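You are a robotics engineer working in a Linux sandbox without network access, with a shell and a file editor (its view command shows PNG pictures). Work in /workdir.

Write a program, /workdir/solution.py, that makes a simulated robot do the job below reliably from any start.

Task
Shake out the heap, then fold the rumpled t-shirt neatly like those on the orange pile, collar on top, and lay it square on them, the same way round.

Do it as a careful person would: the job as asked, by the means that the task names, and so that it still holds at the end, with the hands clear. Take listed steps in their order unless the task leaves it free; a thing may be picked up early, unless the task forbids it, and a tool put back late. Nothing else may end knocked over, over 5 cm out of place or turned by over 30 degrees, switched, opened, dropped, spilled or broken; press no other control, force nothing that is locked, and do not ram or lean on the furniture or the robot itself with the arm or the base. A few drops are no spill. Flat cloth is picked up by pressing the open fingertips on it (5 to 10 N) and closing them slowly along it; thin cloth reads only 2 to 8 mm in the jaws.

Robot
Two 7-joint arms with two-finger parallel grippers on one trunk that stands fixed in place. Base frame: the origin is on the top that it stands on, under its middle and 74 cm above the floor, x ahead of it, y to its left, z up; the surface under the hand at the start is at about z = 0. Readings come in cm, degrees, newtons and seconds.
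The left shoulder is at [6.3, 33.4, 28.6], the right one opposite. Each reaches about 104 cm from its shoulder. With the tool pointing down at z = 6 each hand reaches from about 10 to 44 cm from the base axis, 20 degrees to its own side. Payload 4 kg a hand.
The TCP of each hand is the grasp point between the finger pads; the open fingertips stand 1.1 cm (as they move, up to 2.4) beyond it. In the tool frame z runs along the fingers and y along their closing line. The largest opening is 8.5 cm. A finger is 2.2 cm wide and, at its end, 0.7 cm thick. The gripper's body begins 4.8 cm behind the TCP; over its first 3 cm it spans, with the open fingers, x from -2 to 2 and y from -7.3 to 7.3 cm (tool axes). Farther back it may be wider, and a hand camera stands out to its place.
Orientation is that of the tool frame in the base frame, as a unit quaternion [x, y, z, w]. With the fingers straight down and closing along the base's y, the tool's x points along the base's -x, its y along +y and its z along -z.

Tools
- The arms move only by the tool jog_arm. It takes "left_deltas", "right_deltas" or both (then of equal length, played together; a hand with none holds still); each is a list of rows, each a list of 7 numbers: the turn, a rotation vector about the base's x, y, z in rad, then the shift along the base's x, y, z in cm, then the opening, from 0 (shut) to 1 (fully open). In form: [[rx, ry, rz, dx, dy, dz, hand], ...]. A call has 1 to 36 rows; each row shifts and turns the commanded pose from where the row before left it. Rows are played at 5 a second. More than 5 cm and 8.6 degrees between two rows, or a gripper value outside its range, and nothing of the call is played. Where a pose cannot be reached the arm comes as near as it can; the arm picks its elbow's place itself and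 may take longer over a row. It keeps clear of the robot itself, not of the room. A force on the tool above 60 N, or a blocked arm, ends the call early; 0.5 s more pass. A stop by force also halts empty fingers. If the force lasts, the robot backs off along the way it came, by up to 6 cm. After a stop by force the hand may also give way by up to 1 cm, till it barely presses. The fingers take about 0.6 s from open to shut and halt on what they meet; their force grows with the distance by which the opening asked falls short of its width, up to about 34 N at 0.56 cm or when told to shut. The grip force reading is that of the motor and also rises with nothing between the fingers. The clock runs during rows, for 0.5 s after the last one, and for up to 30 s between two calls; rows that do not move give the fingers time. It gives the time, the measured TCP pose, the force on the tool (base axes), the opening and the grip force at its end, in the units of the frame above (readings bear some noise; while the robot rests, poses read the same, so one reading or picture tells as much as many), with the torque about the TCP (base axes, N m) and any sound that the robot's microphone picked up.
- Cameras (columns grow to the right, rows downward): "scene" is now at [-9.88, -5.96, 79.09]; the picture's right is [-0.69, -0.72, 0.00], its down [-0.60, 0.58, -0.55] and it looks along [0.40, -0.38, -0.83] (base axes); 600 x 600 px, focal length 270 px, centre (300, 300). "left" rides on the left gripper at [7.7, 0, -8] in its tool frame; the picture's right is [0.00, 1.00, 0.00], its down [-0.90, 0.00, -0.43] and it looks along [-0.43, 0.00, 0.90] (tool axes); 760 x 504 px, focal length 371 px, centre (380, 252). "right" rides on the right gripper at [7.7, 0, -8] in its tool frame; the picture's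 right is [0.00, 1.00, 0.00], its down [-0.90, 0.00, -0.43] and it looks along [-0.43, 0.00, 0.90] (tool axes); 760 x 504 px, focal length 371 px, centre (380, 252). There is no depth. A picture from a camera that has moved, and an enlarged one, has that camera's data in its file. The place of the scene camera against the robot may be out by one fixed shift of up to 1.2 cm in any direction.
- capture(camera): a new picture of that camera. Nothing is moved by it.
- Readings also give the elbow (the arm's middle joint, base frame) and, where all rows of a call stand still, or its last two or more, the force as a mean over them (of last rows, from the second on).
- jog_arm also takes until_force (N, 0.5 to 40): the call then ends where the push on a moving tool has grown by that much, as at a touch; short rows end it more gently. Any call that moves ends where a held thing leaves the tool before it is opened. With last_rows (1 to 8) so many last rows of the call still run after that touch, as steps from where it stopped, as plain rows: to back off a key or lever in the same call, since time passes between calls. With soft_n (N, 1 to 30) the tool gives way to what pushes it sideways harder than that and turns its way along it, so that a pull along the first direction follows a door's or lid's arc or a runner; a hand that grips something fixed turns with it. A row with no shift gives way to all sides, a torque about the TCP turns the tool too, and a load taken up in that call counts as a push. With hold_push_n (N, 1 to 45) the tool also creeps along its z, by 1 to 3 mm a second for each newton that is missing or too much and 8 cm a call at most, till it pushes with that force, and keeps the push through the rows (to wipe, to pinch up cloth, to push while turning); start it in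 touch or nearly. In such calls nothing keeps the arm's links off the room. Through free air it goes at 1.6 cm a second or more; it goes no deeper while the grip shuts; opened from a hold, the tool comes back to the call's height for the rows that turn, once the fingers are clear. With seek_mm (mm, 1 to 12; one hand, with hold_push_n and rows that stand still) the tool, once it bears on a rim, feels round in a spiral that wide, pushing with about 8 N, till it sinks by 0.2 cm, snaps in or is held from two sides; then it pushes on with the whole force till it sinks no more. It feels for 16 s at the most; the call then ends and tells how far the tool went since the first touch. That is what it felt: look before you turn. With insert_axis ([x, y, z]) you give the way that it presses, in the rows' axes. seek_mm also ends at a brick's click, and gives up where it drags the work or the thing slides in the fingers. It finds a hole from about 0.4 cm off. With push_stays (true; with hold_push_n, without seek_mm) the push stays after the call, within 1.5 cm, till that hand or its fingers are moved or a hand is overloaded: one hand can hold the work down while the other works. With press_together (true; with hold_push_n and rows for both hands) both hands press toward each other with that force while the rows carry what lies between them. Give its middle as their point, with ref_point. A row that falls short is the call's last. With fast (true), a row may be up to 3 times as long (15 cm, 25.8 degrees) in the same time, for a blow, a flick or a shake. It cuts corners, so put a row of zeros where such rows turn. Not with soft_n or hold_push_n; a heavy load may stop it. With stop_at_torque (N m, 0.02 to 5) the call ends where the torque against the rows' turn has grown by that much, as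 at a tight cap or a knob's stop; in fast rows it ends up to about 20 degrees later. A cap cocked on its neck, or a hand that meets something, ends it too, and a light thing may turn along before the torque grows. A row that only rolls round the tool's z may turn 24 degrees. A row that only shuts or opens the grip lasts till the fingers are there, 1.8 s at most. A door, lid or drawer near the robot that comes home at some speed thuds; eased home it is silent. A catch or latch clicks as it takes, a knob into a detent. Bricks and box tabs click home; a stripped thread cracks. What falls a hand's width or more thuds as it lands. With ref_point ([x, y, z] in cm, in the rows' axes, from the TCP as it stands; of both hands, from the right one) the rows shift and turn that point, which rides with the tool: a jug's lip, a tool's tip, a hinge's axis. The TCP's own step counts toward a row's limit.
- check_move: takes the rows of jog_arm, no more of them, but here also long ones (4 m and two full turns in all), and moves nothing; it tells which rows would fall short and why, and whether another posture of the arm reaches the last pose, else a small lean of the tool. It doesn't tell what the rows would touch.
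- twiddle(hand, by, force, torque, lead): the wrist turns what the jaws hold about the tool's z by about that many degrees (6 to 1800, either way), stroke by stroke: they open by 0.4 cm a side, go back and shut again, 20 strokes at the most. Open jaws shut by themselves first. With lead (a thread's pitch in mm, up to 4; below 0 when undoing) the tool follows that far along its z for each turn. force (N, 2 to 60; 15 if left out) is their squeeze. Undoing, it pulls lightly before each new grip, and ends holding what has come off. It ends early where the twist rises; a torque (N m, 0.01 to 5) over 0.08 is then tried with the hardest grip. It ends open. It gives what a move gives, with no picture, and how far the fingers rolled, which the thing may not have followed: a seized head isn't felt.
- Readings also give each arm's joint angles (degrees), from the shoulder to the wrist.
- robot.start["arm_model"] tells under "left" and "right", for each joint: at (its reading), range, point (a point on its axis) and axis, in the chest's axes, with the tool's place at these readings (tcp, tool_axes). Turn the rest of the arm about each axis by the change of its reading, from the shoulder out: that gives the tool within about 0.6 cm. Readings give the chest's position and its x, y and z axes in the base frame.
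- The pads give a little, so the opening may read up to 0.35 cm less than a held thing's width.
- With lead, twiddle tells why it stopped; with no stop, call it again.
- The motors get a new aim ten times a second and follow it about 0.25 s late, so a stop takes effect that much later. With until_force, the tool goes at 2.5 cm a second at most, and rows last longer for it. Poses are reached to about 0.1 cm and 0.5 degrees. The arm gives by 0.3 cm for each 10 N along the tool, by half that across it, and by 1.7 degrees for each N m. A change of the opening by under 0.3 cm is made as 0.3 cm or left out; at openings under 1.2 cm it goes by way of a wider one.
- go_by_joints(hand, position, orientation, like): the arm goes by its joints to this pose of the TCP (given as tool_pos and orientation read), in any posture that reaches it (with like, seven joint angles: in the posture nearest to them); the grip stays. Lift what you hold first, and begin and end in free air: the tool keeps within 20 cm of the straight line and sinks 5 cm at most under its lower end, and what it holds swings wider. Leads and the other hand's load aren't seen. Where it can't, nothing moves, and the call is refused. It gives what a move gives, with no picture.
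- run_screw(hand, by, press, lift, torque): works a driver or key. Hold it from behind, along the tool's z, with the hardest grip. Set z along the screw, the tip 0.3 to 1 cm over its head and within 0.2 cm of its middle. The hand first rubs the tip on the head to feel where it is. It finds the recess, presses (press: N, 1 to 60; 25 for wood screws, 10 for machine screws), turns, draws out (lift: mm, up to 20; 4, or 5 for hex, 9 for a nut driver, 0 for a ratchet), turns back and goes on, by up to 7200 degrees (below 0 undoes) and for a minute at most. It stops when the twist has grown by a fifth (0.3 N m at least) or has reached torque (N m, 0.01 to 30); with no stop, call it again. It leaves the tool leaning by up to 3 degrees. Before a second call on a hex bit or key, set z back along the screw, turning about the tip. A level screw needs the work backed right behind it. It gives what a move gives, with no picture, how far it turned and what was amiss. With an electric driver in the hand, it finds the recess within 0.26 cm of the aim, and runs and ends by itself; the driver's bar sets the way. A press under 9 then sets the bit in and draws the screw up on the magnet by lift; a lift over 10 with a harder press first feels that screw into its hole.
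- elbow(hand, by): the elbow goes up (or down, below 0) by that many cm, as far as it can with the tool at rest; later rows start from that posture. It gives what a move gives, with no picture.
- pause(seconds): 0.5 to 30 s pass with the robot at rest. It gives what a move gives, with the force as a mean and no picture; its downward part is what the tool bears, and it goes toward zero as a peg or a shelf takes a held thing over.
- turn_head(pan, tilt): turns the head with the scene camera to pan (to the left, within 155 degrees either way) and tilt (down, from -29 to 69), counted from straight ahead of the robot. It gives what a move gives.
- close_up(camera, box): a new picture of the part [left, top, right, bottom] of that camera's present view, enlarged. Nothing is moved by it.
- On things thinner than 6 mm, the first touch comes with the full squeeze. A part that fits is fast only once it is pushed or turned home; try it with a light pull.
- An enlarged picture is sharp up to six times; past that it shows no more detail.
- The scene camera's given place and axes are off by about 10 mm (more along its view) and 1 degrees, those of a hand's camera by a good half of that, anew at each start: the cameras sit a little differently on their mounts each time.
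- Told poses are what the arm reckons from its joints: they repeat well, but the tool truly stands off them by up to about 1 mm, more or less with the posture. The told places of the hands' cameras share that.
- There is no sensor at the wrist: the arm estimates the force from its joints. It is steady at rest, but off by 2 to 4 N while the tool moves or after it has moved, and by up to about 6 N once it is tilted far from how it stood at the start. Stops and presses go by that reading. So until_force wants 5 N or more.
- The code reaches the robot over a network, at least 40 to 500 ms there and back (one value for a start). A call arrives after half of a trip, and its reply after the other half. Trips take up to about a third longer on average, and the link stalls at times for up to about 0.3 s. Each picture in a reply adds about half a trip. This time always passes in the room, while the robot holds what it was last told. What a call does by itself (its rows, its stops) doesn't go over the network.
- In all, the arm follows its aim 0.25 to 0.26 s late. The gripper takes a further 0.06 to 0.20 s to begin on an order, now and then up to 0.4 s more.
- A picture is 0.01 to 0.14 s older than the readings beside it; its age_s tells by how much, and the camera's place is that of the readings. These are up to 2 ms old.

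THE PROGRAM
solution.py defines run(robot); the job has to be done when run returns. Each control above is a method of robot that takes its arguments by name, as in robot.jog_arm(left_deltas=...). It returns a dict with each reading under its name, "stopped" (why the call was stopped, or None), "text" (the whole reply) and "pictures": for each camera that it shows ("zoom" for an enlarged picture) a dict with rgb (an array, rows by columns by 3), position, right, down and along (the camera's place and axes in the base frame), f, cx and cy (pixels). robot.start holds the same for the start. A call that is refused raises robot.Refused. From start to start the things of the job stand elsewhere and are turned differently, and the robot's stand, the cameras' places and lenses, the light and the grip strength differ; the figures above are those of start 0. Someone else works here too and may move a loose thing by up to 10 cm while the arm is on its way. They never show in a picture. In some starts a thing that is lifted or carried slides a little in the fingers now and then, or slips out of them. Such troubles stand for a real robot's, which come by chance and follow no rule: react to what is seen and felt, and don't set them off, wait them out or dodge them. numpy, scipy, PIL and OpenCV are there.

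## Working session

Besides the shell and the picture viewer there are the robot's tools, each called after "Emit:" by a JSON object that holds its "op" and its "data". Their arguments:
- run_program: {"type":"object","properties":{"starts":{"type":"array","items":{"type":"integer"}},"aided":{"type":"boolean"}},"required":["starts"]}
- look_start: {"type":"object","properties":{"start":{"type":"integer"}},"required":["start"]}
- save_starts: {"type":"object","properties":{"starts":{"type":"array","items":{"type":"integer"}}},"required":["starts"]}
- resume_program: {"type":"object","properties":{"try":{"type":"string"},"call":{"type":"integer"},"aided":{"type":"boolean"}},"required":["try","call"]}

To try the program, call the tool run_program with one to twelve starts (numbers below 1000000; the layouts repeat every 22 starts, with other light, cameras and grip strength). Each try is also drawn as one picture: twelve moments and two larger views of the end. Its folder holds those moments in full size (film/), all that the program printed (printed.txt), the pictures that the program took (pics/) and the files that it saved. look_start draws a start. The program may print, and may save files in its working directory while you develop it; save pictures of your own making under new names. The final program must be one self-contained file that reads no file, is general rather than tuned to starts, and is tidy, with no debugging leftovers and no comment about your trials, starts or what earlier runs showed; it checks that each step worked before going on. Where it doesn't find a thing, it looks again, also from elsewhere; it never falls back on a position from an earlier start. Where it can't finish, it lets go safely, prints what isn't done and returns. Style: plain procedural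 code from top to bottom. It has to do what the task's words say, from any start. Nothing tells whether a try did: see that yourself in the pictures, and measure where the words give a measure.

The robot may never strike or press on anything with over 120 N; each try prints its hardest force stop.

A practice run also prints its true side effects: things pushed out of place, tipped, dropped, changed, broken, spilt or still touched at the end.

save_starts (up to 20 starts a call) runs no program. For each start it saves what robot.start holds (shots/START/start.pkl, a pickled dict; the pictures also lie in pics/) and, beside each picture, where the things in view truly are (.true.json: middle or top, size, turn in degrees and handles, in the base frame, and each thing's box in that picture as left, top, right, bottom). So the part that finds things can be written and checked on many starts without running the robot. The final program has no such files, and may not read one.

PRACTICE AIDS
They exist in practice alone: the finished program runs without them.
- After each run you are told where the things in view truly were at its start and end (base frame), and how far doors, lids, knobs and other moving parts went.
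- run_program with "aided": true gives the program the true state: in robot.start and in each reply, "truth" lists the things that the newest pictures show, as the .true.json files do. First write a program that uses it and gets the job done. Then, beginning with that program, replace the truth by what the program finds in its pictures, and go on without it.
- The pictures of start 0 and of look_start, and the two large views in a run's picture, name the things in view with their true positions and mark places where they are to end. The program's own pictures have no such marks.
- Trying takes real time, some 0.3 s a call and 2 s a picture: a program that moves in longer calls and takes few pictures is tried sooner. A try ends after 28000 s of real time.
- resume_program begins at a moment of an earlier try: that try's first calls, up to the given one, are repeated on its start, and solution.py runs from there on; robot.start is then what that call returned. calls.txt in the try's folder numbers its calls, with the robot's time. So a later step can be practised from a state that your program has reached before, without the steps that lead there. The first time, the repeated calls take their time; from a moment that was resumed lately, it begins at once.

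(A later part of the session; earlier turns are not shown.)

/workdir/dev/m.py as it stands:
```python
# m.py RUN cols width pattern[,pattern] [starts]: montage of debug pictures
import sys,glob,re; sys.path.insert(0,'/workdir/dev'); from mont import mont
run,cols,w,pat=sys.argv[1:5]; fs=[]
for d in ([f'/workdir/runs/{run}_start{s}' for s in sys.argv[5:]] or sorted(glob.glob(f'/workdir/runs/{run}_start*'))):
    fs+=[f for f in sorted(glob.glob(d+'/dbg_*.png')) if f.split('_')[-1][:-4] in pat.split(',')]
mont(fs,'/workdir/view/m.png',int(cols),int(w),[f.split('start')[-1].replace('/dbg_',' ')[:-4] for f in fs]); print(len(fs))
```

Emit:
{"op": "run_program", "data": {"starts": [22,23,24,25,27,29,30,31,36,39,40,42], "aided": true}}

```text
start 22: the program ran to its end; ended at 511 s after 229 calls; force stops 0; side effects: none; picture: runs/016_start22/film.png
truly, at the start (base frame, cm): orange club t-shirt middle [36.0, -47.5, 3.5], its own corners (two of the hem, then the upper outer ends) [[42.6, -42.8, 0.2], [37.8, -48.9, 0.1], [28.6, -40.7, 0.1], [45.3, -49.4, 0.3]], the middle of its top edge [25.6, -49.1, 0.2], 17% lying open; folded orange t-shirt middle [49.7, -25.6, 3.1], turned 142.0 degrees; folded orange t-shirt middle [49.6, -27.2, 1.0], turned 140.0 degrees
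truly, at the end (base frame, cm): orange club t-shirt middle [48.0, -27.3, 6.0], its own corners (two of the hem, then the upper outer ends) [[50.2, -39.8, 4.3], [38.1, -25.0, 4.7], [41.1, -32.4, 5.8], [48.5, -29.5, 4.8]], the middle of its top edge [41.1, -30.4, 7.9], 23% lying open; folded orange t-shirt middle [49.7, -25.6, 3.1], turned 142.0 degrees; folded orange t-shirt middle [49.6, -27.2, 1.0], turned 140.0 degrees
Starting over: the shirt slipped from the fingers.

start 23: the program ran to its end; ended at 307 s after 132 calls; force stops 0; side effects: none; picture: runs/016_start23/film.png
truly, at the start (base frame, cm): orange club t-shirt middle [52.2, 8.1, 3.5], its own corners (two of the hem, then the upper outer ends) [[46.7, 14.0, 0.2], [53.4, 10.0, 0.1], [46.4, -0.1, 0.1], [53.0, 17.5, 0.3]], the middle of its top edge [55.1, -2.1, 0.2], 17% lying open; folded orange t-shirt middle [32.7, 38.8, 3.1], turned -131.0 degrees; folded orange t-shirt middle [34.1, 38.5, 1.0], turned -133.0 degrees
truly, at the end (base frame, cm): orange club t-shirt middle [44.5, 5.4, 0.9], its own corners (two of the hem, then the upper outer ends) [[71.4, 17.6, 0.3], [51.1, 14.0, 2.0], [31.6, -13.4, 1.2], [36.0, 26.7, 5.2]], the middle of its top edge [25.3, 3.4, 0.2], 64% lying open; folded orange t-shirt middle [32.7, 38.8, 3.1], turned -131.0 degrees; folded orange t-shirt middle [34.1, 38.5, 1.0], turned -133.0 degrees

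start 24: the program ran to its end; ended at 271 s after 108 calls; force stops 0; side effects: none; picture: runs/016_start24/film.png
truly, at the start (base frame, cm): orange club t-shirt middle [57.6, 15.0, 3.5], its own corners (two of the hem, then the upper outer ends) [[51.5, 20.2, 0.2], [58.6, 17.1, 0.1], [52.9, 6.1, 0.1], [57.2, 24.4, 0.3]], the middle of its top edge [61.8, 5.2, 0.2], 17% lying open; folded orange t-shirt middle [37.1, 38.1, 3.1], turned -140.0 degrees; folded orange t-shirt middle [37.7, 37.3, 1.0], turned -142.0 degrees
truly, at the end (base frame, cm): orange club t-shirt middle [48.0, 4.3, 0.7], its own corners (two of the hem, then the upper outer ends) [[56.9, 17.4, 0.2], [73.2, 16.2, 0.2], [34.6, 24.3, 1.1], [39.5, -9.7, 3.4]], the middle of its top edge [28.3, -2.5, 0.2], 61% lying open; folded orange t-shirt middle [37.1, 38.1, 3.1], turned -140.0 degrees; folded orange t-shirt middle [37.7, 37.3, 1.0], turned -142.0 degrees

start 25: the program ran to its end; ended at 322 s after 144 calls; force stops 0; side effects: none; picture: runs/016_start25/film.png
truly, at the start (base frame, cm): orange club t-shirt middle [53.3, 9.1, 3.5], its own corners (two of the hem, then the upper outer ends) [[49.1, 16.0, 0.2], [54.9, 10.8, 0.1], [46.2, 2.1, 0.1], [55.8, 18.2, 0.3]], the middle of its top edge [54.3, -1.4, 0.2], 17% lying open; folded orange t-shirt middle [34.2, 40.8, 3.1], turned -130.0 degrees; folded orange t-shirt middle [35.7, 40.5, 1.0], turned -132.0 degrees
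truly, at the end (base frame, cm): orange club t-shirt middle [46.3, 9.0, 1.2], its own corners (two of the hem, then the upper outer ends) [[33.1, -7.3, 0.2], [35.9, 12.4, 0.2], [60.2, 25.3, 0.1], [28.1, 14.5, 0.1]], the middle of its top edge [55.3, 21.9, 0.2], 43% lying open; folded orange t-shirt middle [34.2, 40.8, 3.1], turned -130.0 degrees; folded orange t-shirt middle [35.7, 40.5, 1.0], turned -132.0 degrees
Starting over: the shirt's tip was not caught.
Trying again: the fingers shut on nothing.

start 27: the program ran to its end; ended at 301 s after 124 calls; force stops 0; side effects: none; picture: runs/016_start27/film.png
truly, at the start (base frame, cm): orange club t-shirt middle [56.9, 15.3, 3.5], its own corners (two of the hem, then the upper outer ends) [[52.3, 21.9, 0.2], [58.4, 17.0, 0.1], [50.0, 8.0, 0.1], [59.0, 24.5, 0.3]], the middle of its top edge [58.3, 4.7, 0.2], 17% lying open; folded orange t-shirt middle [39.1, 48.3, 3.1], turned -134.0 degrees; folded orange t-shirt middle [40.0, 48.0, 1.0], turned -137.0 degrees
truly, at the end (base frame, cm): orange club t-shirt middle [33.4, 11.0, 0.8], its own corners (two of the hem, then the upper outer ends) [[11.2, 21.9, 2.4], [22.7, 34.6, 2.1], [42.5, 3.6, 2.8], [44.1, 4.6, 1.1]], the middle of its top edge [48.8, -3.6, 0.3], 55% lying open; folded orange t-shirt middle [39.1, 48.3, 3.1], turned -134.0 degrees; folded orange t-shirt middle [40.0, 48.0, 1.0], turned -137.0 degrees
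Trying again: the fingers shut on nothing.
Starting over: an arm would come too near something.

start 29: the program ran to its end; ended at 287 s after 124 calls; force stops 0; side effects: club tee is still touched; picture: runs/016_start29/film.png
truly, at the start (base frame, cm): orange club t-shirt middle [62.7, 23.1, 3.5], its own corners (two of the hem, then the upper outer ends) [[57.7, 29.5, 0.2], [64.1, 25.0, 0.1], [56.3, 15.4, 0.1], [64.2, 32.5, 0.3]], the middle of its top edge [64.8, 12.7, 0.2], 18% lying open; folded orange t-shirt middle [38.9, 46.0, 3.1], turned -119.0 degrees; folded orange t-shirt middle [40.6, 46.3, 1.0], turned -121.0 degrees
truly, at the end (base frame, cm): orange club t-shirt middle [22.7, 32.8, 1.4], its own corners (two of the hem, then the upper outer ends) [[23.8, 32.1, 0.4], [20.2, 58.3, 0.2], [10.0, 41.1, 0.1], [45.2, 15.5, 0.6]], the middle of its top edge [18.3, 21.2, 0.2], 42% lying open; folded orange t-shirt middle [39.9, 49.7, 3.1], turned -103.0 degrees; folded orange t-shirt middle [40.7, 47.0, 1.0], turned -118.0 degrees
Starting over: the shirt slipped from the fingers.

start 30: the program ran to its end; ended at 357 s after 154 calls; force stops 0; side effects: none; picture: runs/016_start30/film.png
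truly, at the start (base frame, cm): orange club t-shirt middle [32.1, -58.3, 3.5], its own corners (two of the hem, then the upper outer ends) [[37.8, -52.6, 0.2], [34.1, -59.4, 0.1], [23.7, -52.8, 0.1], [41.5, -58.7, 0.3]], the middle of its top edge [22.0, -61.5, 0.2], 17% lying open; folded orange t-shirt middle [54.9, -25.0, 3.1], turned 114.0 degrees; folded orange t-shirt middle [54.3, -25.8, 1.0], turned 111.0 degrees
truly, at the end (base frame, cm): orange club t-shirt middle [58.8, -23.5, 5.4], its own corners (two of the hem, then the upper outer ends) [[58.9, -35.2, 2.6], [55.2, -35.7, 2.4], [53.5, -15.8, 4.9], [70.1, -23.8, 0.6]], the middle of its top edge [49.9, -18.9, 7.4], 27% lying open; folded orange t-shirt middle [52.6, -24.9, 3.1], turned 118.0 degrees; folded orange t-shirt middle [52.3, -25.8, 1.0], turned 116.0 degrees
Trying again: the fingers shut on nothing.

start 31: the program ran to its end; ended at 410 s after 181 calls; force stops 1, the hardest at 68 N; side effects: none; picture: runs/016_start31/film.png
truly, at the start (base frame, cm): orange club t-shirt middle [62.4, 25.8, 3.5], its own corners (two of the hem, then the upper outer ends) [[56.7, 31.5, 0.2], [63.6, 27.8, 0.1], [56.9, 17.4, 0.1], [62.8, 35.3, 0.3]], the middle of its top edge [65.7, 15.8, 0.2], 17% lying open; folded orange t-shirt middle [33.6, 43.2, 3.1], turned -130.0 degrees; folded orange t-shirt middle [35.0, 42.9, 1.0], turned -133.0 degrees
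truly, at the end (base frame, cm): orange club t-shirt middle [35.1, 44.8, 5.7], its own corners (two of the hem, then the upper outer ends) [[43.2, 41.3, 0.1], [39.8, 42.0, 3.7], [31.7, 39.3, 4.2], [41.0, 49.3, 7.2]], the middle of its top edge [34.0, 34.4, 4.3], 24% lying open; folded orange t-shirt middle [27.8, 47.7, 3.1], turned -126.0 degrees; folded orange t-shirt middle [29.9, 47.5, 1.0], turned -128.0 degrees
Starting over: the first fold has no straight edge.

start 36: the program ran to its end; ended at 316 s after 115 calls; force stops 0; side effects: none; picture: runs/016_start36/film.png
truly, at the start (base frame, cm): orange club t-shirt middle [34.3, -57.6, 3.5], its own corners (two of the hem, then the upper outer ends) [[38.7, -50.8, 0.2], [36.5, -58.3, 0.1], [24.9, -54.0, 0.1], [43.6, -56.0, 0.3]], the middle of its top edge [25.1, -62.9, 0.2], 17% lying open; folded orange t-shirt middle [55.2, -20.7, 3.1], turned 138.0 degrees; folded orange t-shirt middle [54.9, -21.8, 1.0], turned 135.0 degrees
truly, at the end (base frame, cm): orange club t-shirt middle [20.9, -11.9, 1.4], its own corners (two of the hem, then the upper outer ends) [[8.7, 10.2, 0.5], [14.4, -1.6, 1.4], [23.3, -37.6, 0.4], [26.7, 5.9, 0.1]], the middle of its top edge [32.8, -21.7, 0.2], 38% lying open; folded orange t-shirt middle [55.2, -20.7, 3.1], turned 138.0 degrees; folded orange t-shirt middle [54.9, -21.8, 1.0], turned 135.0 degrees
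Starting over: the shirt slipped from the fingers.

start 39: the program ran to its end; ended at 447 s after 184 calls; force stops 0; side effects: none; picture: runs/016_start39/film.png
truly, at the start (base frame, cm): orange club t-shirt middle [53.7, 12.6, 3.5], its own corners (two of the hem, then the upper outer ends) [[47.5, 17.8, 0.2], [54.7, 14.6, 0.1], [48.9, 3.7, 0.1], [53.3, 22.0, 0.3]], the middle of its top edge [57.7, 2.8, 0.2], 17% lying open; folded orange t-shirt middle [31.6, 39.7, 3.1], turned -138.0 degrees; folded orange t-shirt middle [32.3, 39.1, 1.0], turned -141.0 degrees
truly, at the end (base frame, cm): orange club t-shirt middle [25.7, 41.5, 6.1], its own corners (two of the hem, then the upper outer ends) [[40.2, 40.6, 4.6], [33.2, 49.0, 4.4], [19.5, 27.8, 0.1], [28.1, 43.2, 6.2]], the middle of its top edge [28.1, 33.2, 6.8], 24% lying open; folded orange t-shirt middle [26.7, 40.6, 3.1], turned -130.0 degrees; folded orange t-shirt middle [29.2, 40.2, 1.0], turned -134.0 degrees

start 40: the program ran to its end; ended at 302 s after 134 calls; force stops 0; side effects: none; picture: runs/016_start40/film.png
truly, at the start (base frame, cm): orange club t-shirt middle [36.0, -59.2, 3.5], its own corners (two of the hem, then the upper outer ends) [[42.8, -55.0, 0.2], [37.6, -60.8, 0.1], [29.0, -52.0, 0.1], [45.0, -61.7, 0.3]], the middle of its top edge [25.4, -60.1, 0.2], 17% lying open; folded orange t-shirt middle [47.8, -26.2, 3.1], turned 138.0 degrees; folded orange t-shirt middle [47.5, -27.3, 1.0], turned 135.0 degrees
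truly, at the end (base frame, cm): orange club t-shirt middle [45.1, -28.8, 4.5], its own corners (two of the hem, then the upper outer ends) [[47.7, -40.9, 2.4], [30.9, -32.0, 3.5], [37.9, -30.4, 6.0], [54.2, -34.8, 1.9]], the middle of its top edge [40.8, -36.2, 6.0], 34% lying open; folded orange t-shirt middle [46.3, -26.8, 3.1], turned 138.0 degrees; folded orange t-shirt middle [46.1, -28.0, 1.0], turned 136.0 degrees

start 42: the program ran to its end; ended at 428 s after 190 calls; force stops 0; side effects: none; picture: runs/016_start42/film.png
truly, at the start (base frame, cm): orange club t-shirt middle [63.8, 25.9, 3.5], its own corners (two of the hem, then the upper outer ends) [[56.9, 30.2, 0.2], [64.5, 28.2, 0.1], [60.5, 16.5, 0.1], [62.0, 35.2, 0.3]], the middle of its top edge [69.4, 16.9, 0.2], 17% lying open; folded orange t-shirt middle [40.3, 44.4, 3.1], turned -127.0 degrees; folded orange t-shirt middle [41.9, 44.4, 1.0], turned -130.0 degrees
truly, at the end (base frame, cm): orange club t-shirt middle [40.0, 43.8, 4.8], its own corners (two of the hem, then the upper outer ends) [[58.0, 49.0, 0.2], [44.1, 32.1, 1.9], [25.9, 40.6, 0.6], [48.0, 48.0, 5.5]], the middle of its top edge [42.7, 33.2, 7.0], 35% lying open; folded orange t-shirt middle [39.4, 45.2, 3.1], turned -127.0 degrees; folded orange t-shirt middle [41.1, 45.0, 1.0], turned -130.0 degrees
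Trying again: the fingers shut on nothing.
```

```bash
cd /workdir; python dev/sum.py 016
```

```text
22 (4503s) 0:! chain S1T P[.24] P[.08] P[.27] st57.0/2.1 59:sheet 0.82 take 26.2 P[.27,.24] st43.1/3.9 75:Z -1 right 70 84:! open [-0.8 0. ] -1.0 [18.7 4.5] [28. 37.5] 84:B 7 P[.32,.32] 92:! strip [22.1 20.8] out [ 11.2 -11.2] len 47.3 shoulders [46.3 45.6] 94:! pile 1.0 [0. 0.] 0.0 94:! mode S 94:! halve S 12 P[.57,.19] 98:SLIP 98:F the shirt slipped from @ stack 101:sheet 1.75 take inf P[.32] P[.59] st49.3/3.0 126:sheet 1.67 take inf P[.24] P[.65] st54.6/2.7 155:sheet 0.91 take 25.1 P[.24,.24] st42.8/6.6 168:Z -1 right 70 177:! open [-0.3 -0. ] -0.0 [17.8 3.4] [27.5 34. ] 177:B 6 P[.32,.27] 184:! strip [23.2 20.3] out [ 11.8 -11.4] len 47.4 shoulders [45.6 45.6] 186:! pile 1.0 [0. 0.] 0.0 186:! mode S 186:! halve S 19 P[.24,.59] 193:! packet [23.6 24.7] [23.6 23. ] 193:! move 21 P[.68,.73] 205:! done 0.9 [-1. 0.4] 3.0 205:! again 1 [-11.9 -11.4] [11.8 12.7] 205:! move 1 P[.81] 217:! done 0.6 [-0.8 -0.2] -1.0 217:! again T [-8.8 -8.4] [12.3 9.7] 217:stack 20 P[.73,.81] 229:! done 0.7 [0.5 0.3] 4.0
23 (3156s) 0:! chain T1T P[.4] P[.4] st46.9/2.7 49:sheet 1.74 take inf P[.32] P[.4] st50.8/2.7 77:sheet 1.12 take inf P[.36] P[.49] st49.4/4.0 103:sheet 1.9 take inf P[.32] P[.36] st52.0/2.7 132:sheet 0.62 take inf 132:! out of wall time
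24 (2872s) 0:! chain TT1 P[.16] P[.41] st54.0/6.4 51:sheet 2.2 take inf P[.32] P[.24] st57.1/5.8 80:sheet 0.52 take inf P[.24] P[.49] st49.0/4.2 108:sheet 1.2 take inf 108:! out of wall time
25 (3172s) 0:! chain T1T P[.56] P[.64] st49.0/5.1 50:sheet 2.06 take inf P[.24] P[.56] st54.4/4.4 80:sheet 0.73 take inf P[.24] 95:F the shirt's tip was not@ hang_by_side P[.0] 118:F the fingers shut on not@ take_far_corner P[.28] P[.52] st45.3/3.7 144:sheet 2.69 take inf 144:! out of wall time
27 (2895s) 0:! chain TTT P[.0] 31:F the fingers shut on not@ take_far_corner P[.35] P[.35] st51.9/4.4 59:sheet 2.35 take inf P[.29] P[.29] st54.5/3.5 89:sheet 0.69 take 20.5 P[.24,.33] st42.6/7.3 102:Z 1 left 68 111:! open [-1.1 -0. ] 2.0 [14.9 5. ] [25.5 38. ] 111:B 62 P[.29,.2] 118:! strip [23.6 20. ] out [ 11.8 -12.1] len 47.3 shoulders [44.6 46. ] 120:! pile 1.0 [0. 0.] 0.0 120:! mode T 120:stack 99 122:F an arm would come too n@ pinch 124:sheet 1.47 take inf 124:! out of wall time
29 (3136s) 0:! chain T1T P[.57] P[.36] st49.2/3.2 P[.24] P[.69] st51.9/1.9 75:SLIP 75:F the shirt slipped from @ spread P[.51] P[.33] P[.33] st49.3/3.0 124:! out of wall time
30 (3279s) 0:! chain T2T P[.23] P[.57] st51.7/3.2 49:sheet 1.18 take inf P[.0] 54:F the fingers shut on not@ take_far_corner 56:sheet 1.29 take inf P[.23] P[.23] st57.1/1.5 84:sheet 0.72 take 23.9 P[.23,.23] st42.9/3.6 96:Z 1 right 86 105:! open [-0.1 -0. ] 2.0 [14.6 2.5] [28.1 34.4] 105:B 7 P[.36,.21] 112:! strip [22.4 21. ] out [ 11.3 -11.6] len 46.0 shoulders [43.9 44.4] 114:! pile 1.0 [0. 0.] 0.0 114:! mode T 114:stack 16 P[.21,.32] 128:! done 0.5 [-0. -1.5] 8.0 128:! again 2 [-11. -11.9] [15.1 12.7] 128:! move 7 P[.36,.0] 133:! again failed the fingers shut on nothing 134:! again 2 [-10.3 -11.2] [15.9 13.4] 134:! move 7 P[.23,.0] 139:!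 again failed the fingers shut on nothing 142:! done 0.5 [ 0.7 -1.9] 6.0 142:! again T [ -9.5 -11.7] [16.7 14.1] 142:stack 18 P[.4,.36] 154:! done 0.4 [-10.1 7.8] -18.0
31 (4028s) 0:! chain TT1 P[.43] P[.4] st51.7/3.5 50:sheet 1.49 take inf P[.36] P[.43] st55.7/3.1 80:sheet 1.17 take 30.1 P[.4,.29] st40.5/3.8 91:Z 1 left 101 100:F the first fold has no s@ retried 102:sheet 1.22 take 10.1 P[.32,.32] st43.2/3.3 114:Z -1 left 80 123:! open [-0.5 0. ] -1.0 [18.2 1.8] [28.3 34.5] 123:B 12 P[.36,.4] 131:! strip [21.3 19.5] out [ 10.6 -10.7] len 46.5 shoulders [45.3 45.6] 133:! pile 1.0 [-0.3 0.2] 0.0 133:! mode T 133:stack 52 P[.43,.36] 149:! done 0.9 [4.4 3.3] -2.0 149:! again T [-7.4 -8.4] [13.9 11.6] 149:stack 24 P[3.89,.6] 154:SLIP 154:! again failed the shirt slipped from the fingers 156:! again T [ -6.6 -11.9] [15.1 12.5] 156:stack 24 P[.4,.24] 169:! done 0.4 [-9.9 12.3] -3.0 169:! again 1 [ -9.9 -17.3] [ 8.7 12.9] 169:! move 3 171:stopped in row 2 (left hand): the for P[.89] 181:! done 0.4 [-5.8 12. ] -30.0
36 (3028s) 0:! chain T2T P[.29] 36:out of reach, approached as far as the arm 37:out of reach, approached as far as the arm P[3.04] 38:F the shirt slipped from @ spread P[.29] P[.32] st57.0/2.9 87:sheet 0.98 take inf P[.23] P[.23] st51.8/2.6 115:! out of wall time
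39 (4224s) 0:! chain TTT P[.15] P[.33] st51.9/4.5 51:sheet 0.67 take inf P[.33] P[.52] st48.9/5.7 P[.3] P[.33] st57.1/4.5 107:sheet 0.74 take 116.6 P[.52,.44] st40.5/4.1 121:Z -1 right 190 132:! open [1.8 0. ] -1.0 [14.5 1.3] [26.2 34. ] 132:B 17 P[.18,.33] 140:! strip [23.2 22.3] out [ 12.2 -12.1] len 46.1 shoulders [36.3 45. ] 142:! pile 1.0 [-2.9 -2.4] 2.0 142:! mode T 142:stack 73 145:out of reach, approached as far as the arm P[.33,.41] 158:! done 0.8 [ 0.3 -2.8] 0.0 158:! again T [ -7.8 -12. ] [13.7 10.5] 158:stack 30 P[.63,.18] 171:! done 0.4 [-13.4 -0.3] 28.0 171:! again T [ -8.6 -10.6] [ 9.7 13.1] 171:stack 78 P[.41,.3] 184:! done 0.4 [ 0.3 13.1] -30.0
40 (3035s) 0:! chain V2T P[.32] P[.49] st57.1/1.5 52:sheet 0.73 take 24.2 P[.49,.27] st40.6/3.1 67:Z -1 right 75 78:! open [-0.3 0. ] -1.0 [15.9 2.4] [27.2 32.4] 78:B 6 P[.24,.27] 86:! strip [23.1 22. ] out [ 12.8 -11.8] len 46.0 shoulders [43.9 43.8] 88:! pile 1.0 [0. 0.] 0.0 88:! mode V 88:! halve V 55 P[.41,.27] 97:! packet [22.5 25.3] [23.9 23. ] 97:! move 13 P[.76,.73] 110:! done 0.7 [-1.4 1.1] 8.0 110:! again 2 [-13.3 -10.3] [ 7.9 12.8] 110:! move 7 P[.59,.35] 122:! done 0.9 [ 1.8 -0.9] 3.0 122:! again T [-10.2 -14. ] [12.3 11.7] 122:stack 21 P[.43,.59] 134:! done 0.9 [ 3.3 -0.1] 2.0
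42 (3876s) 0:! chain T1T P[.0] 28:F the fingers shut on not@ take_far_corner P[.25] P[.4] st55.6/3.4 59:sheet 1.15 take inf P[.25] P[.28] st57.1/2.3 90:sheet 1.07 take inf P[.25] P[.25] st51.8/4.7 116:sheet 0.51 take 18.0 P[.53,.65] st40.2/6.1 127:Z -1 left 87 136:! open [-1.2 0. ] -5.0 [15.2 1.9] [22.2 36. ] 136:B 8 P[.4,.25] 146:! strip [23.5 19.9] out [ 12.3 -11.5] len 44.3 shoulders [43.4 41. ] 148:! pile 1.0 [0. 0.] 0.0 148:! mode T 148:stack 39 P[.53,.68] 164:! done 0.5 [2. 0.] 0.0 164:! again 1 [-10. -11.] [12.8 13.3] 164:! move 0 P[.75] 176:! done 0.6 [ 0.5 -0.2] 3.0 176:! again T [-10.9 -7.5] [13.3 11.2] 176:stack 46 P[.28,.35] 190:! done 0.6 [-1.7 -3.4] -3.0
```

```bash
cd /workdir; python dev/m.py 016 7 280 sheet
```

```text
30
```

View /workdir/view/m.png

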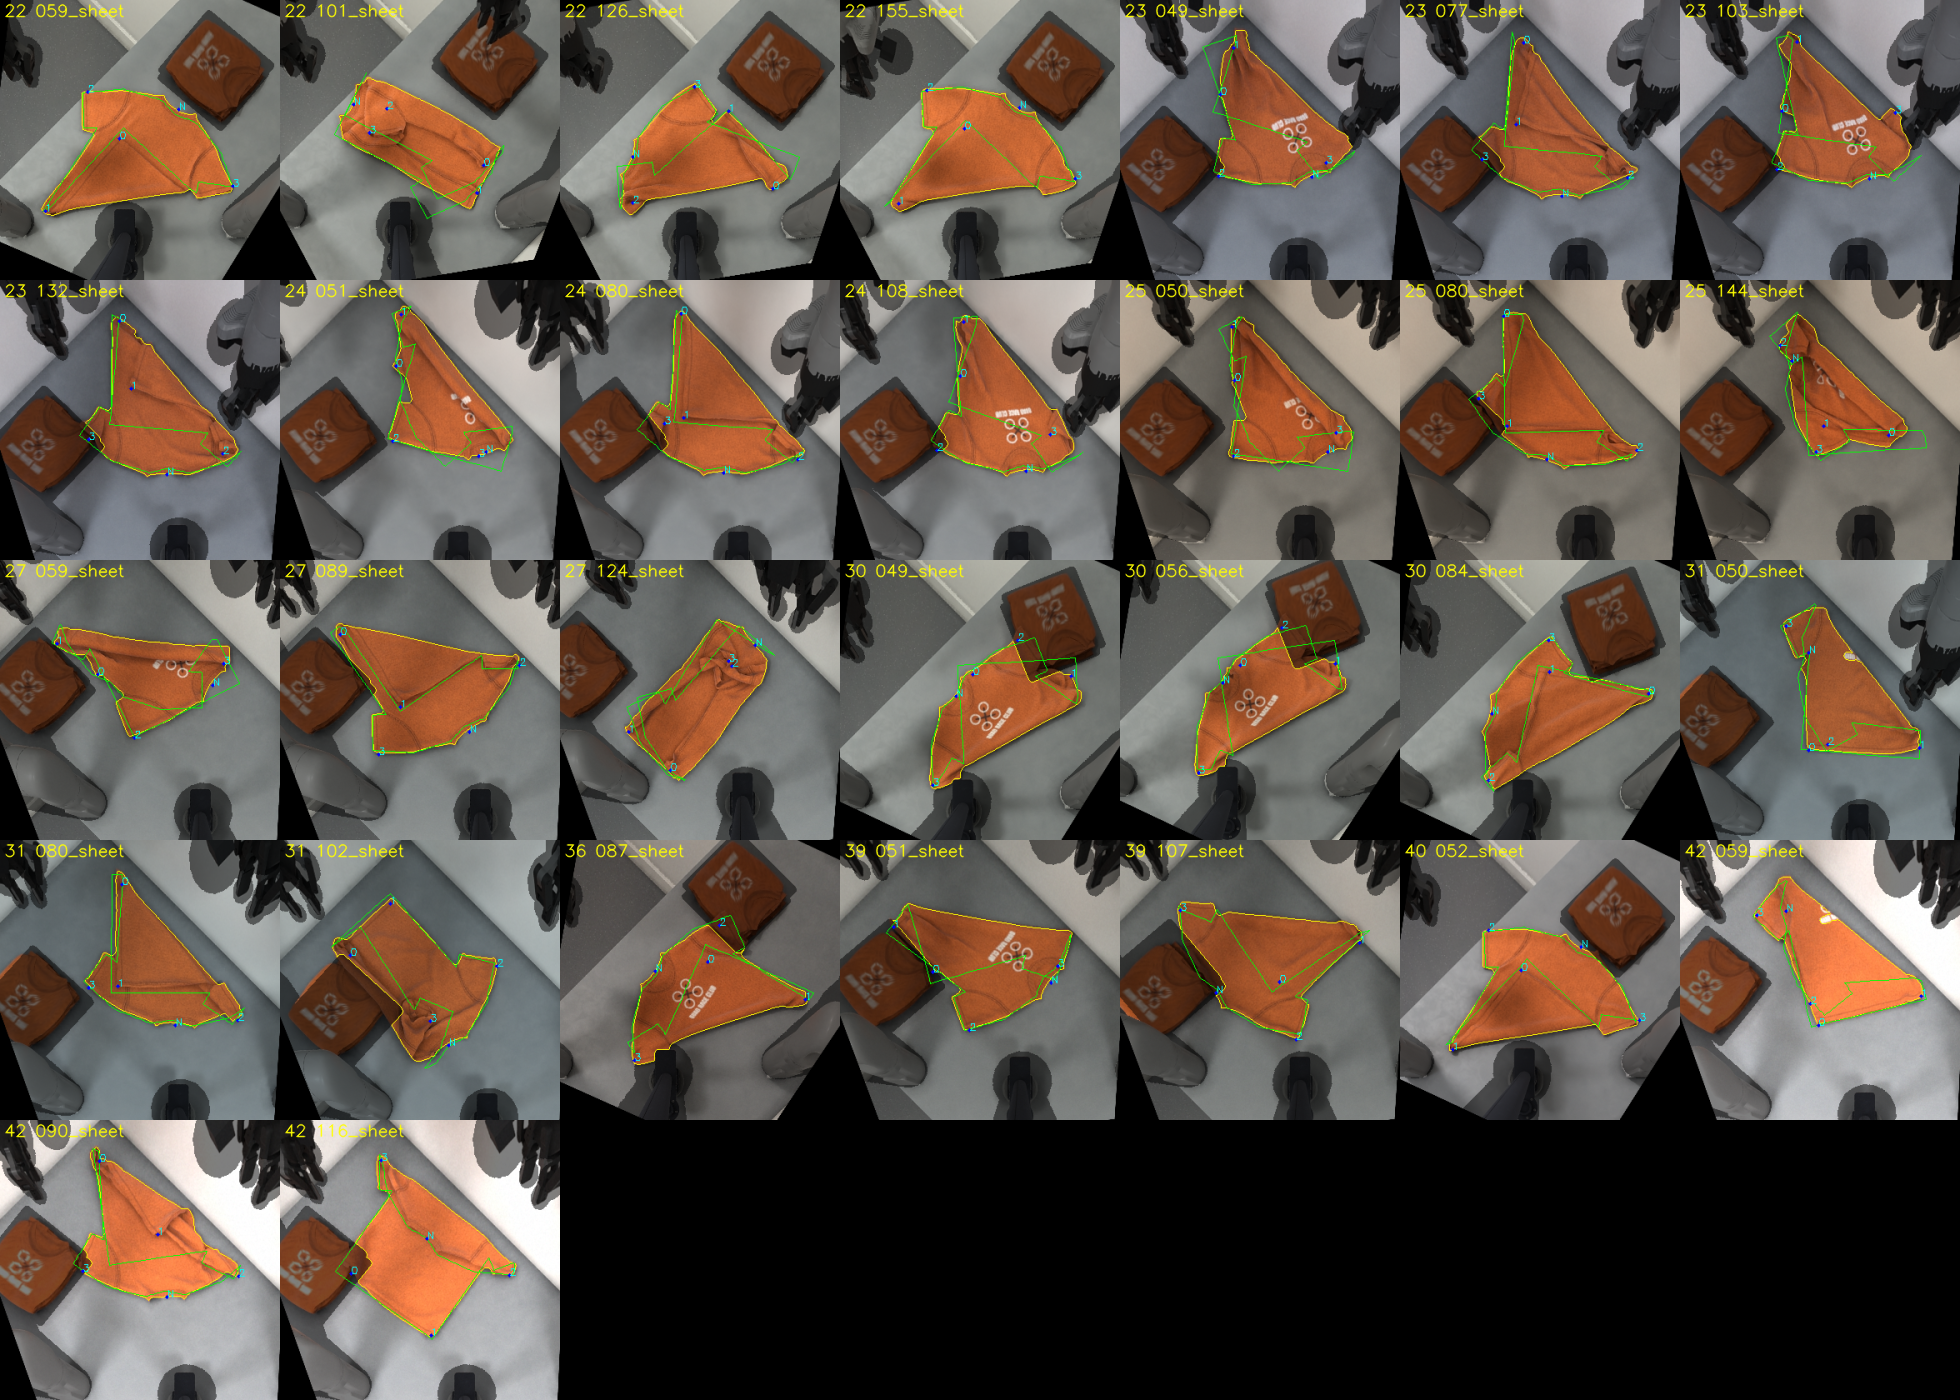

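```bash
cd /workdir; python dev/m.py 016 6 330 endclose
```

```text
18
```

View /workdir/view/m.png

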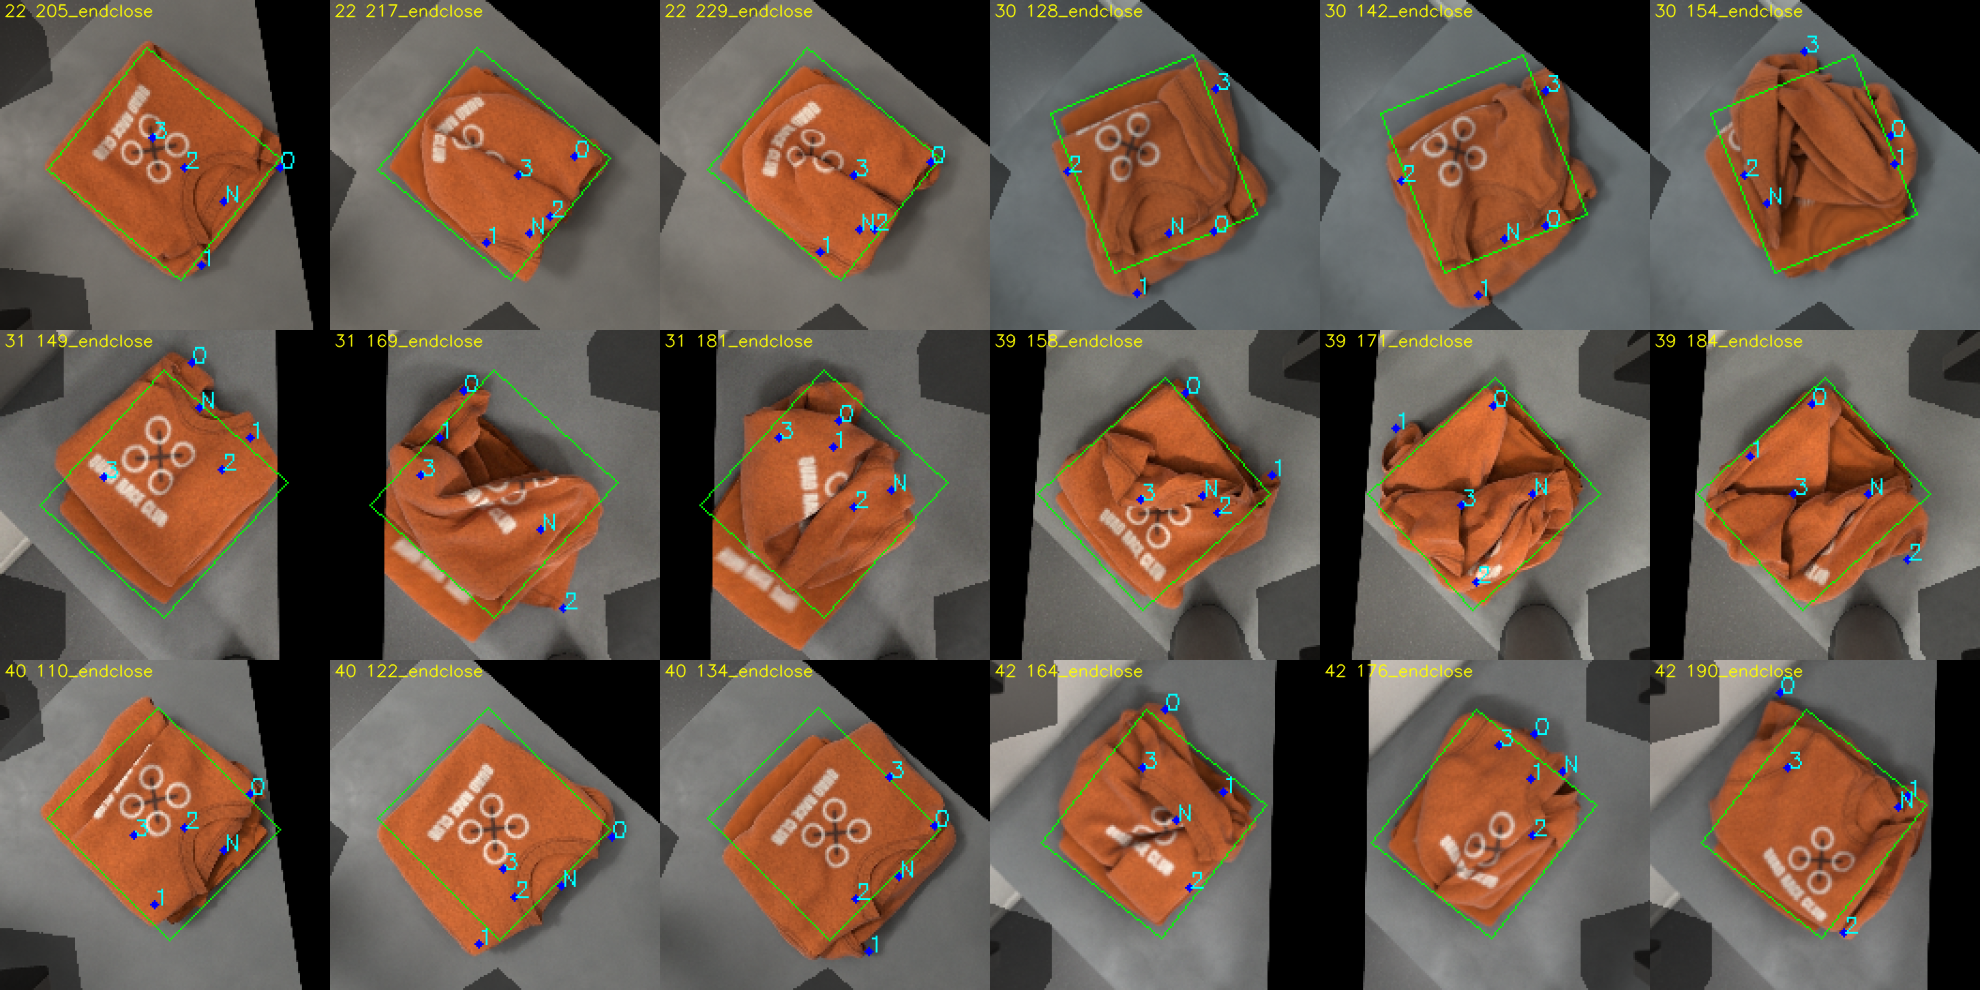

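```bash
cd /workdir; python dev/t_fr.py 016 9 6 strip,packet; cp view/m.png view/m1.png; python dev/t_fr.py 016 5 6 z; cp view/m.png view/m2.png
```

```text
(744, 1944, 3)
(744, 1920, 3)
```

View /workdir/view/m1.png

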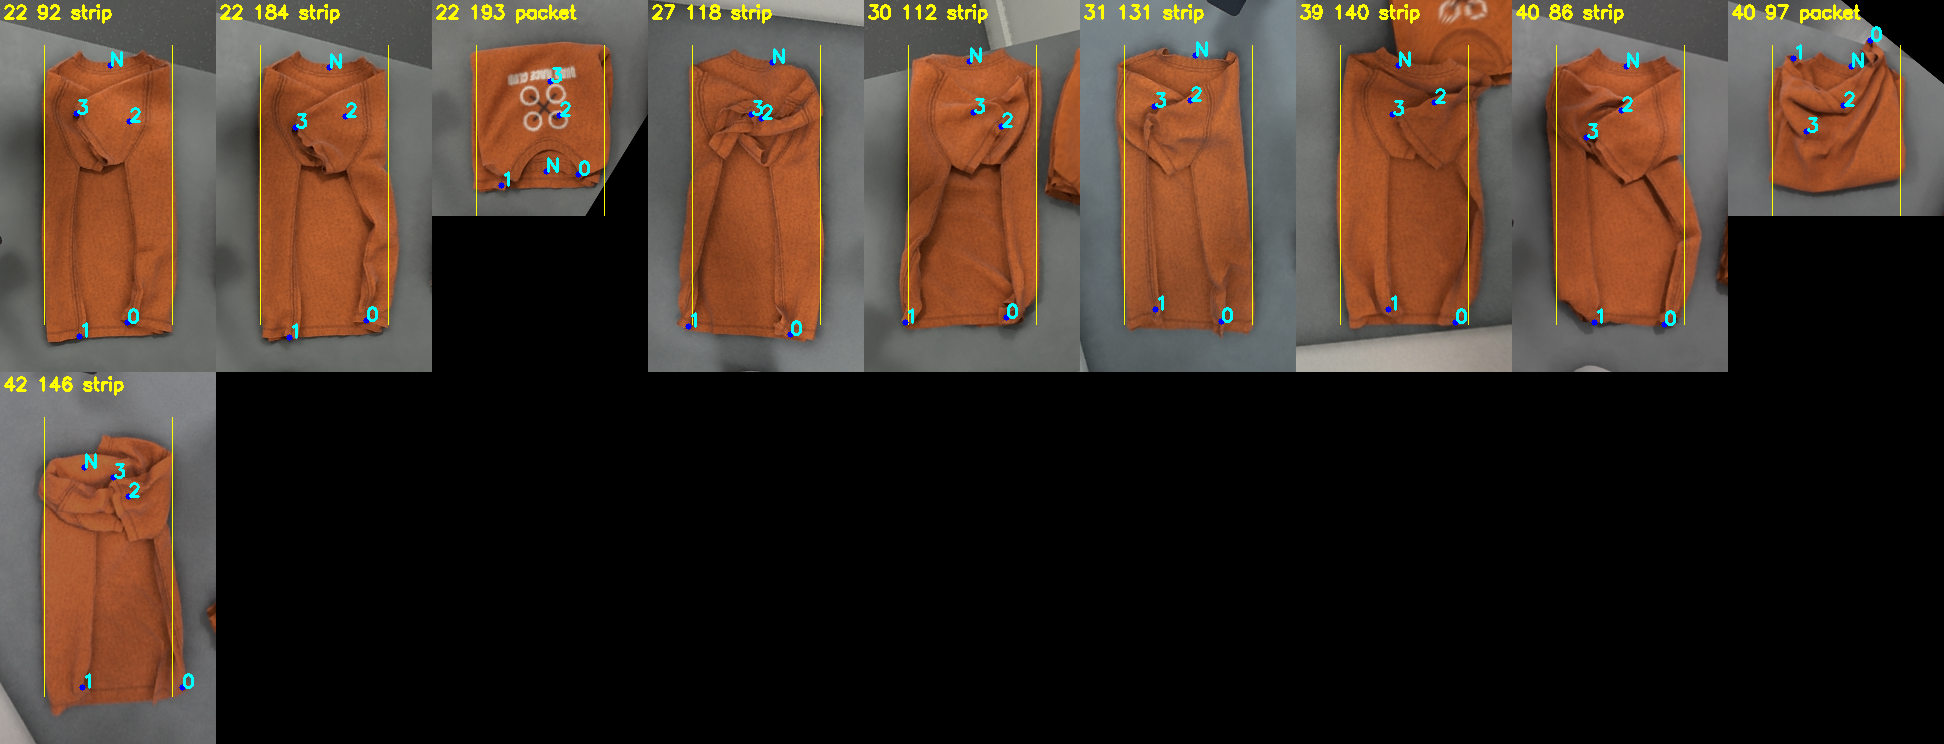

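View /workdir/view/m2.png

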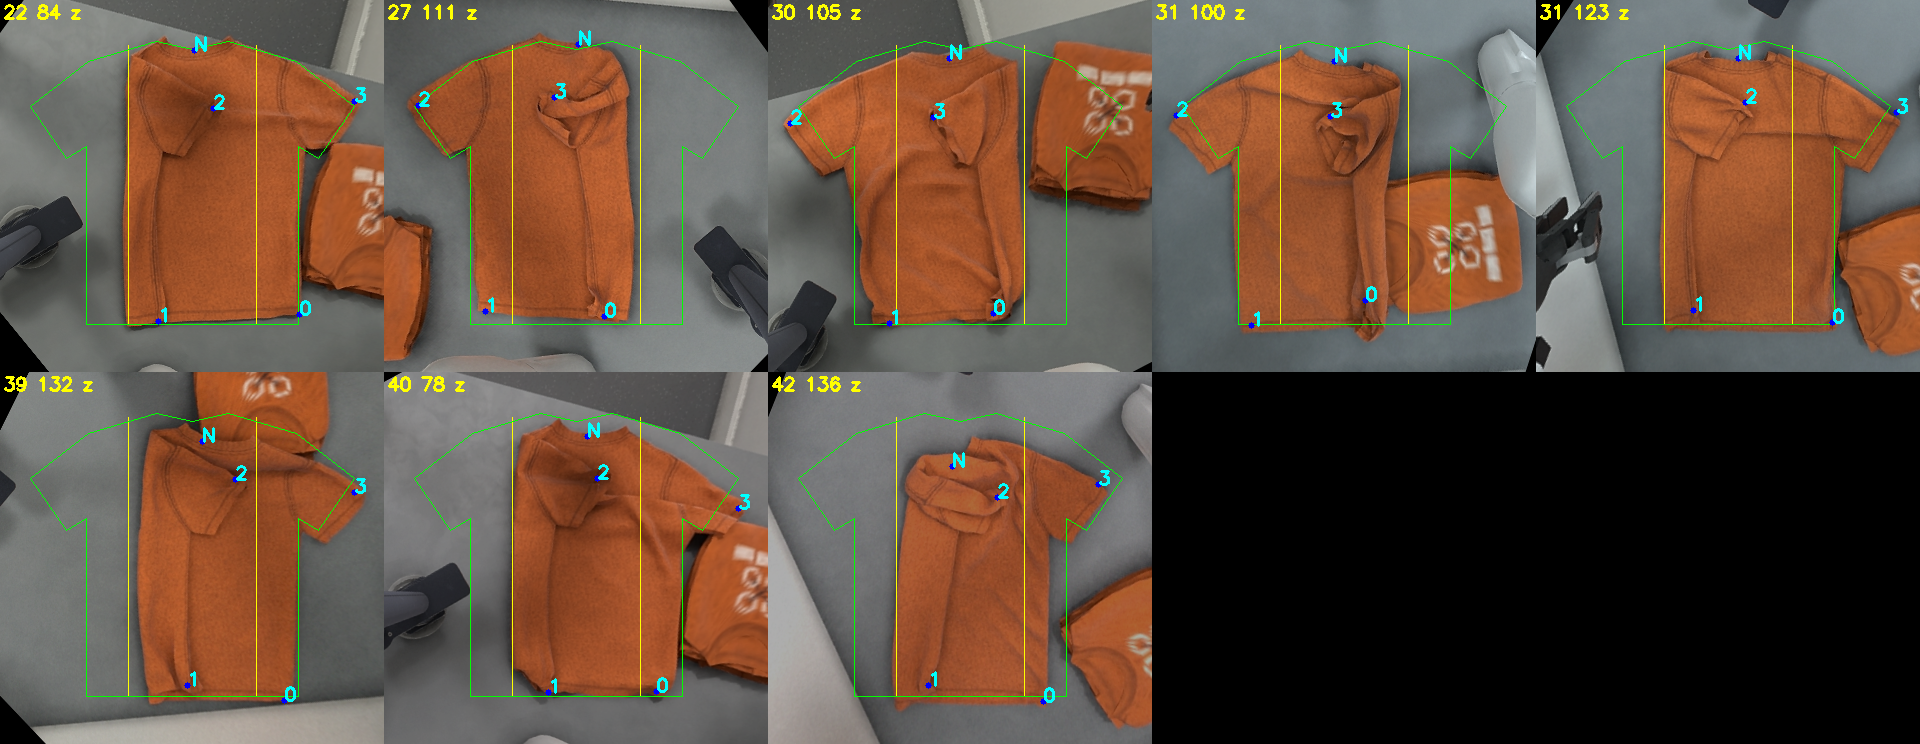

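```bash
cd /workdir; python dev/m.py 016 7 280 over,half,down 22 30 31 40
```

```text
24
```

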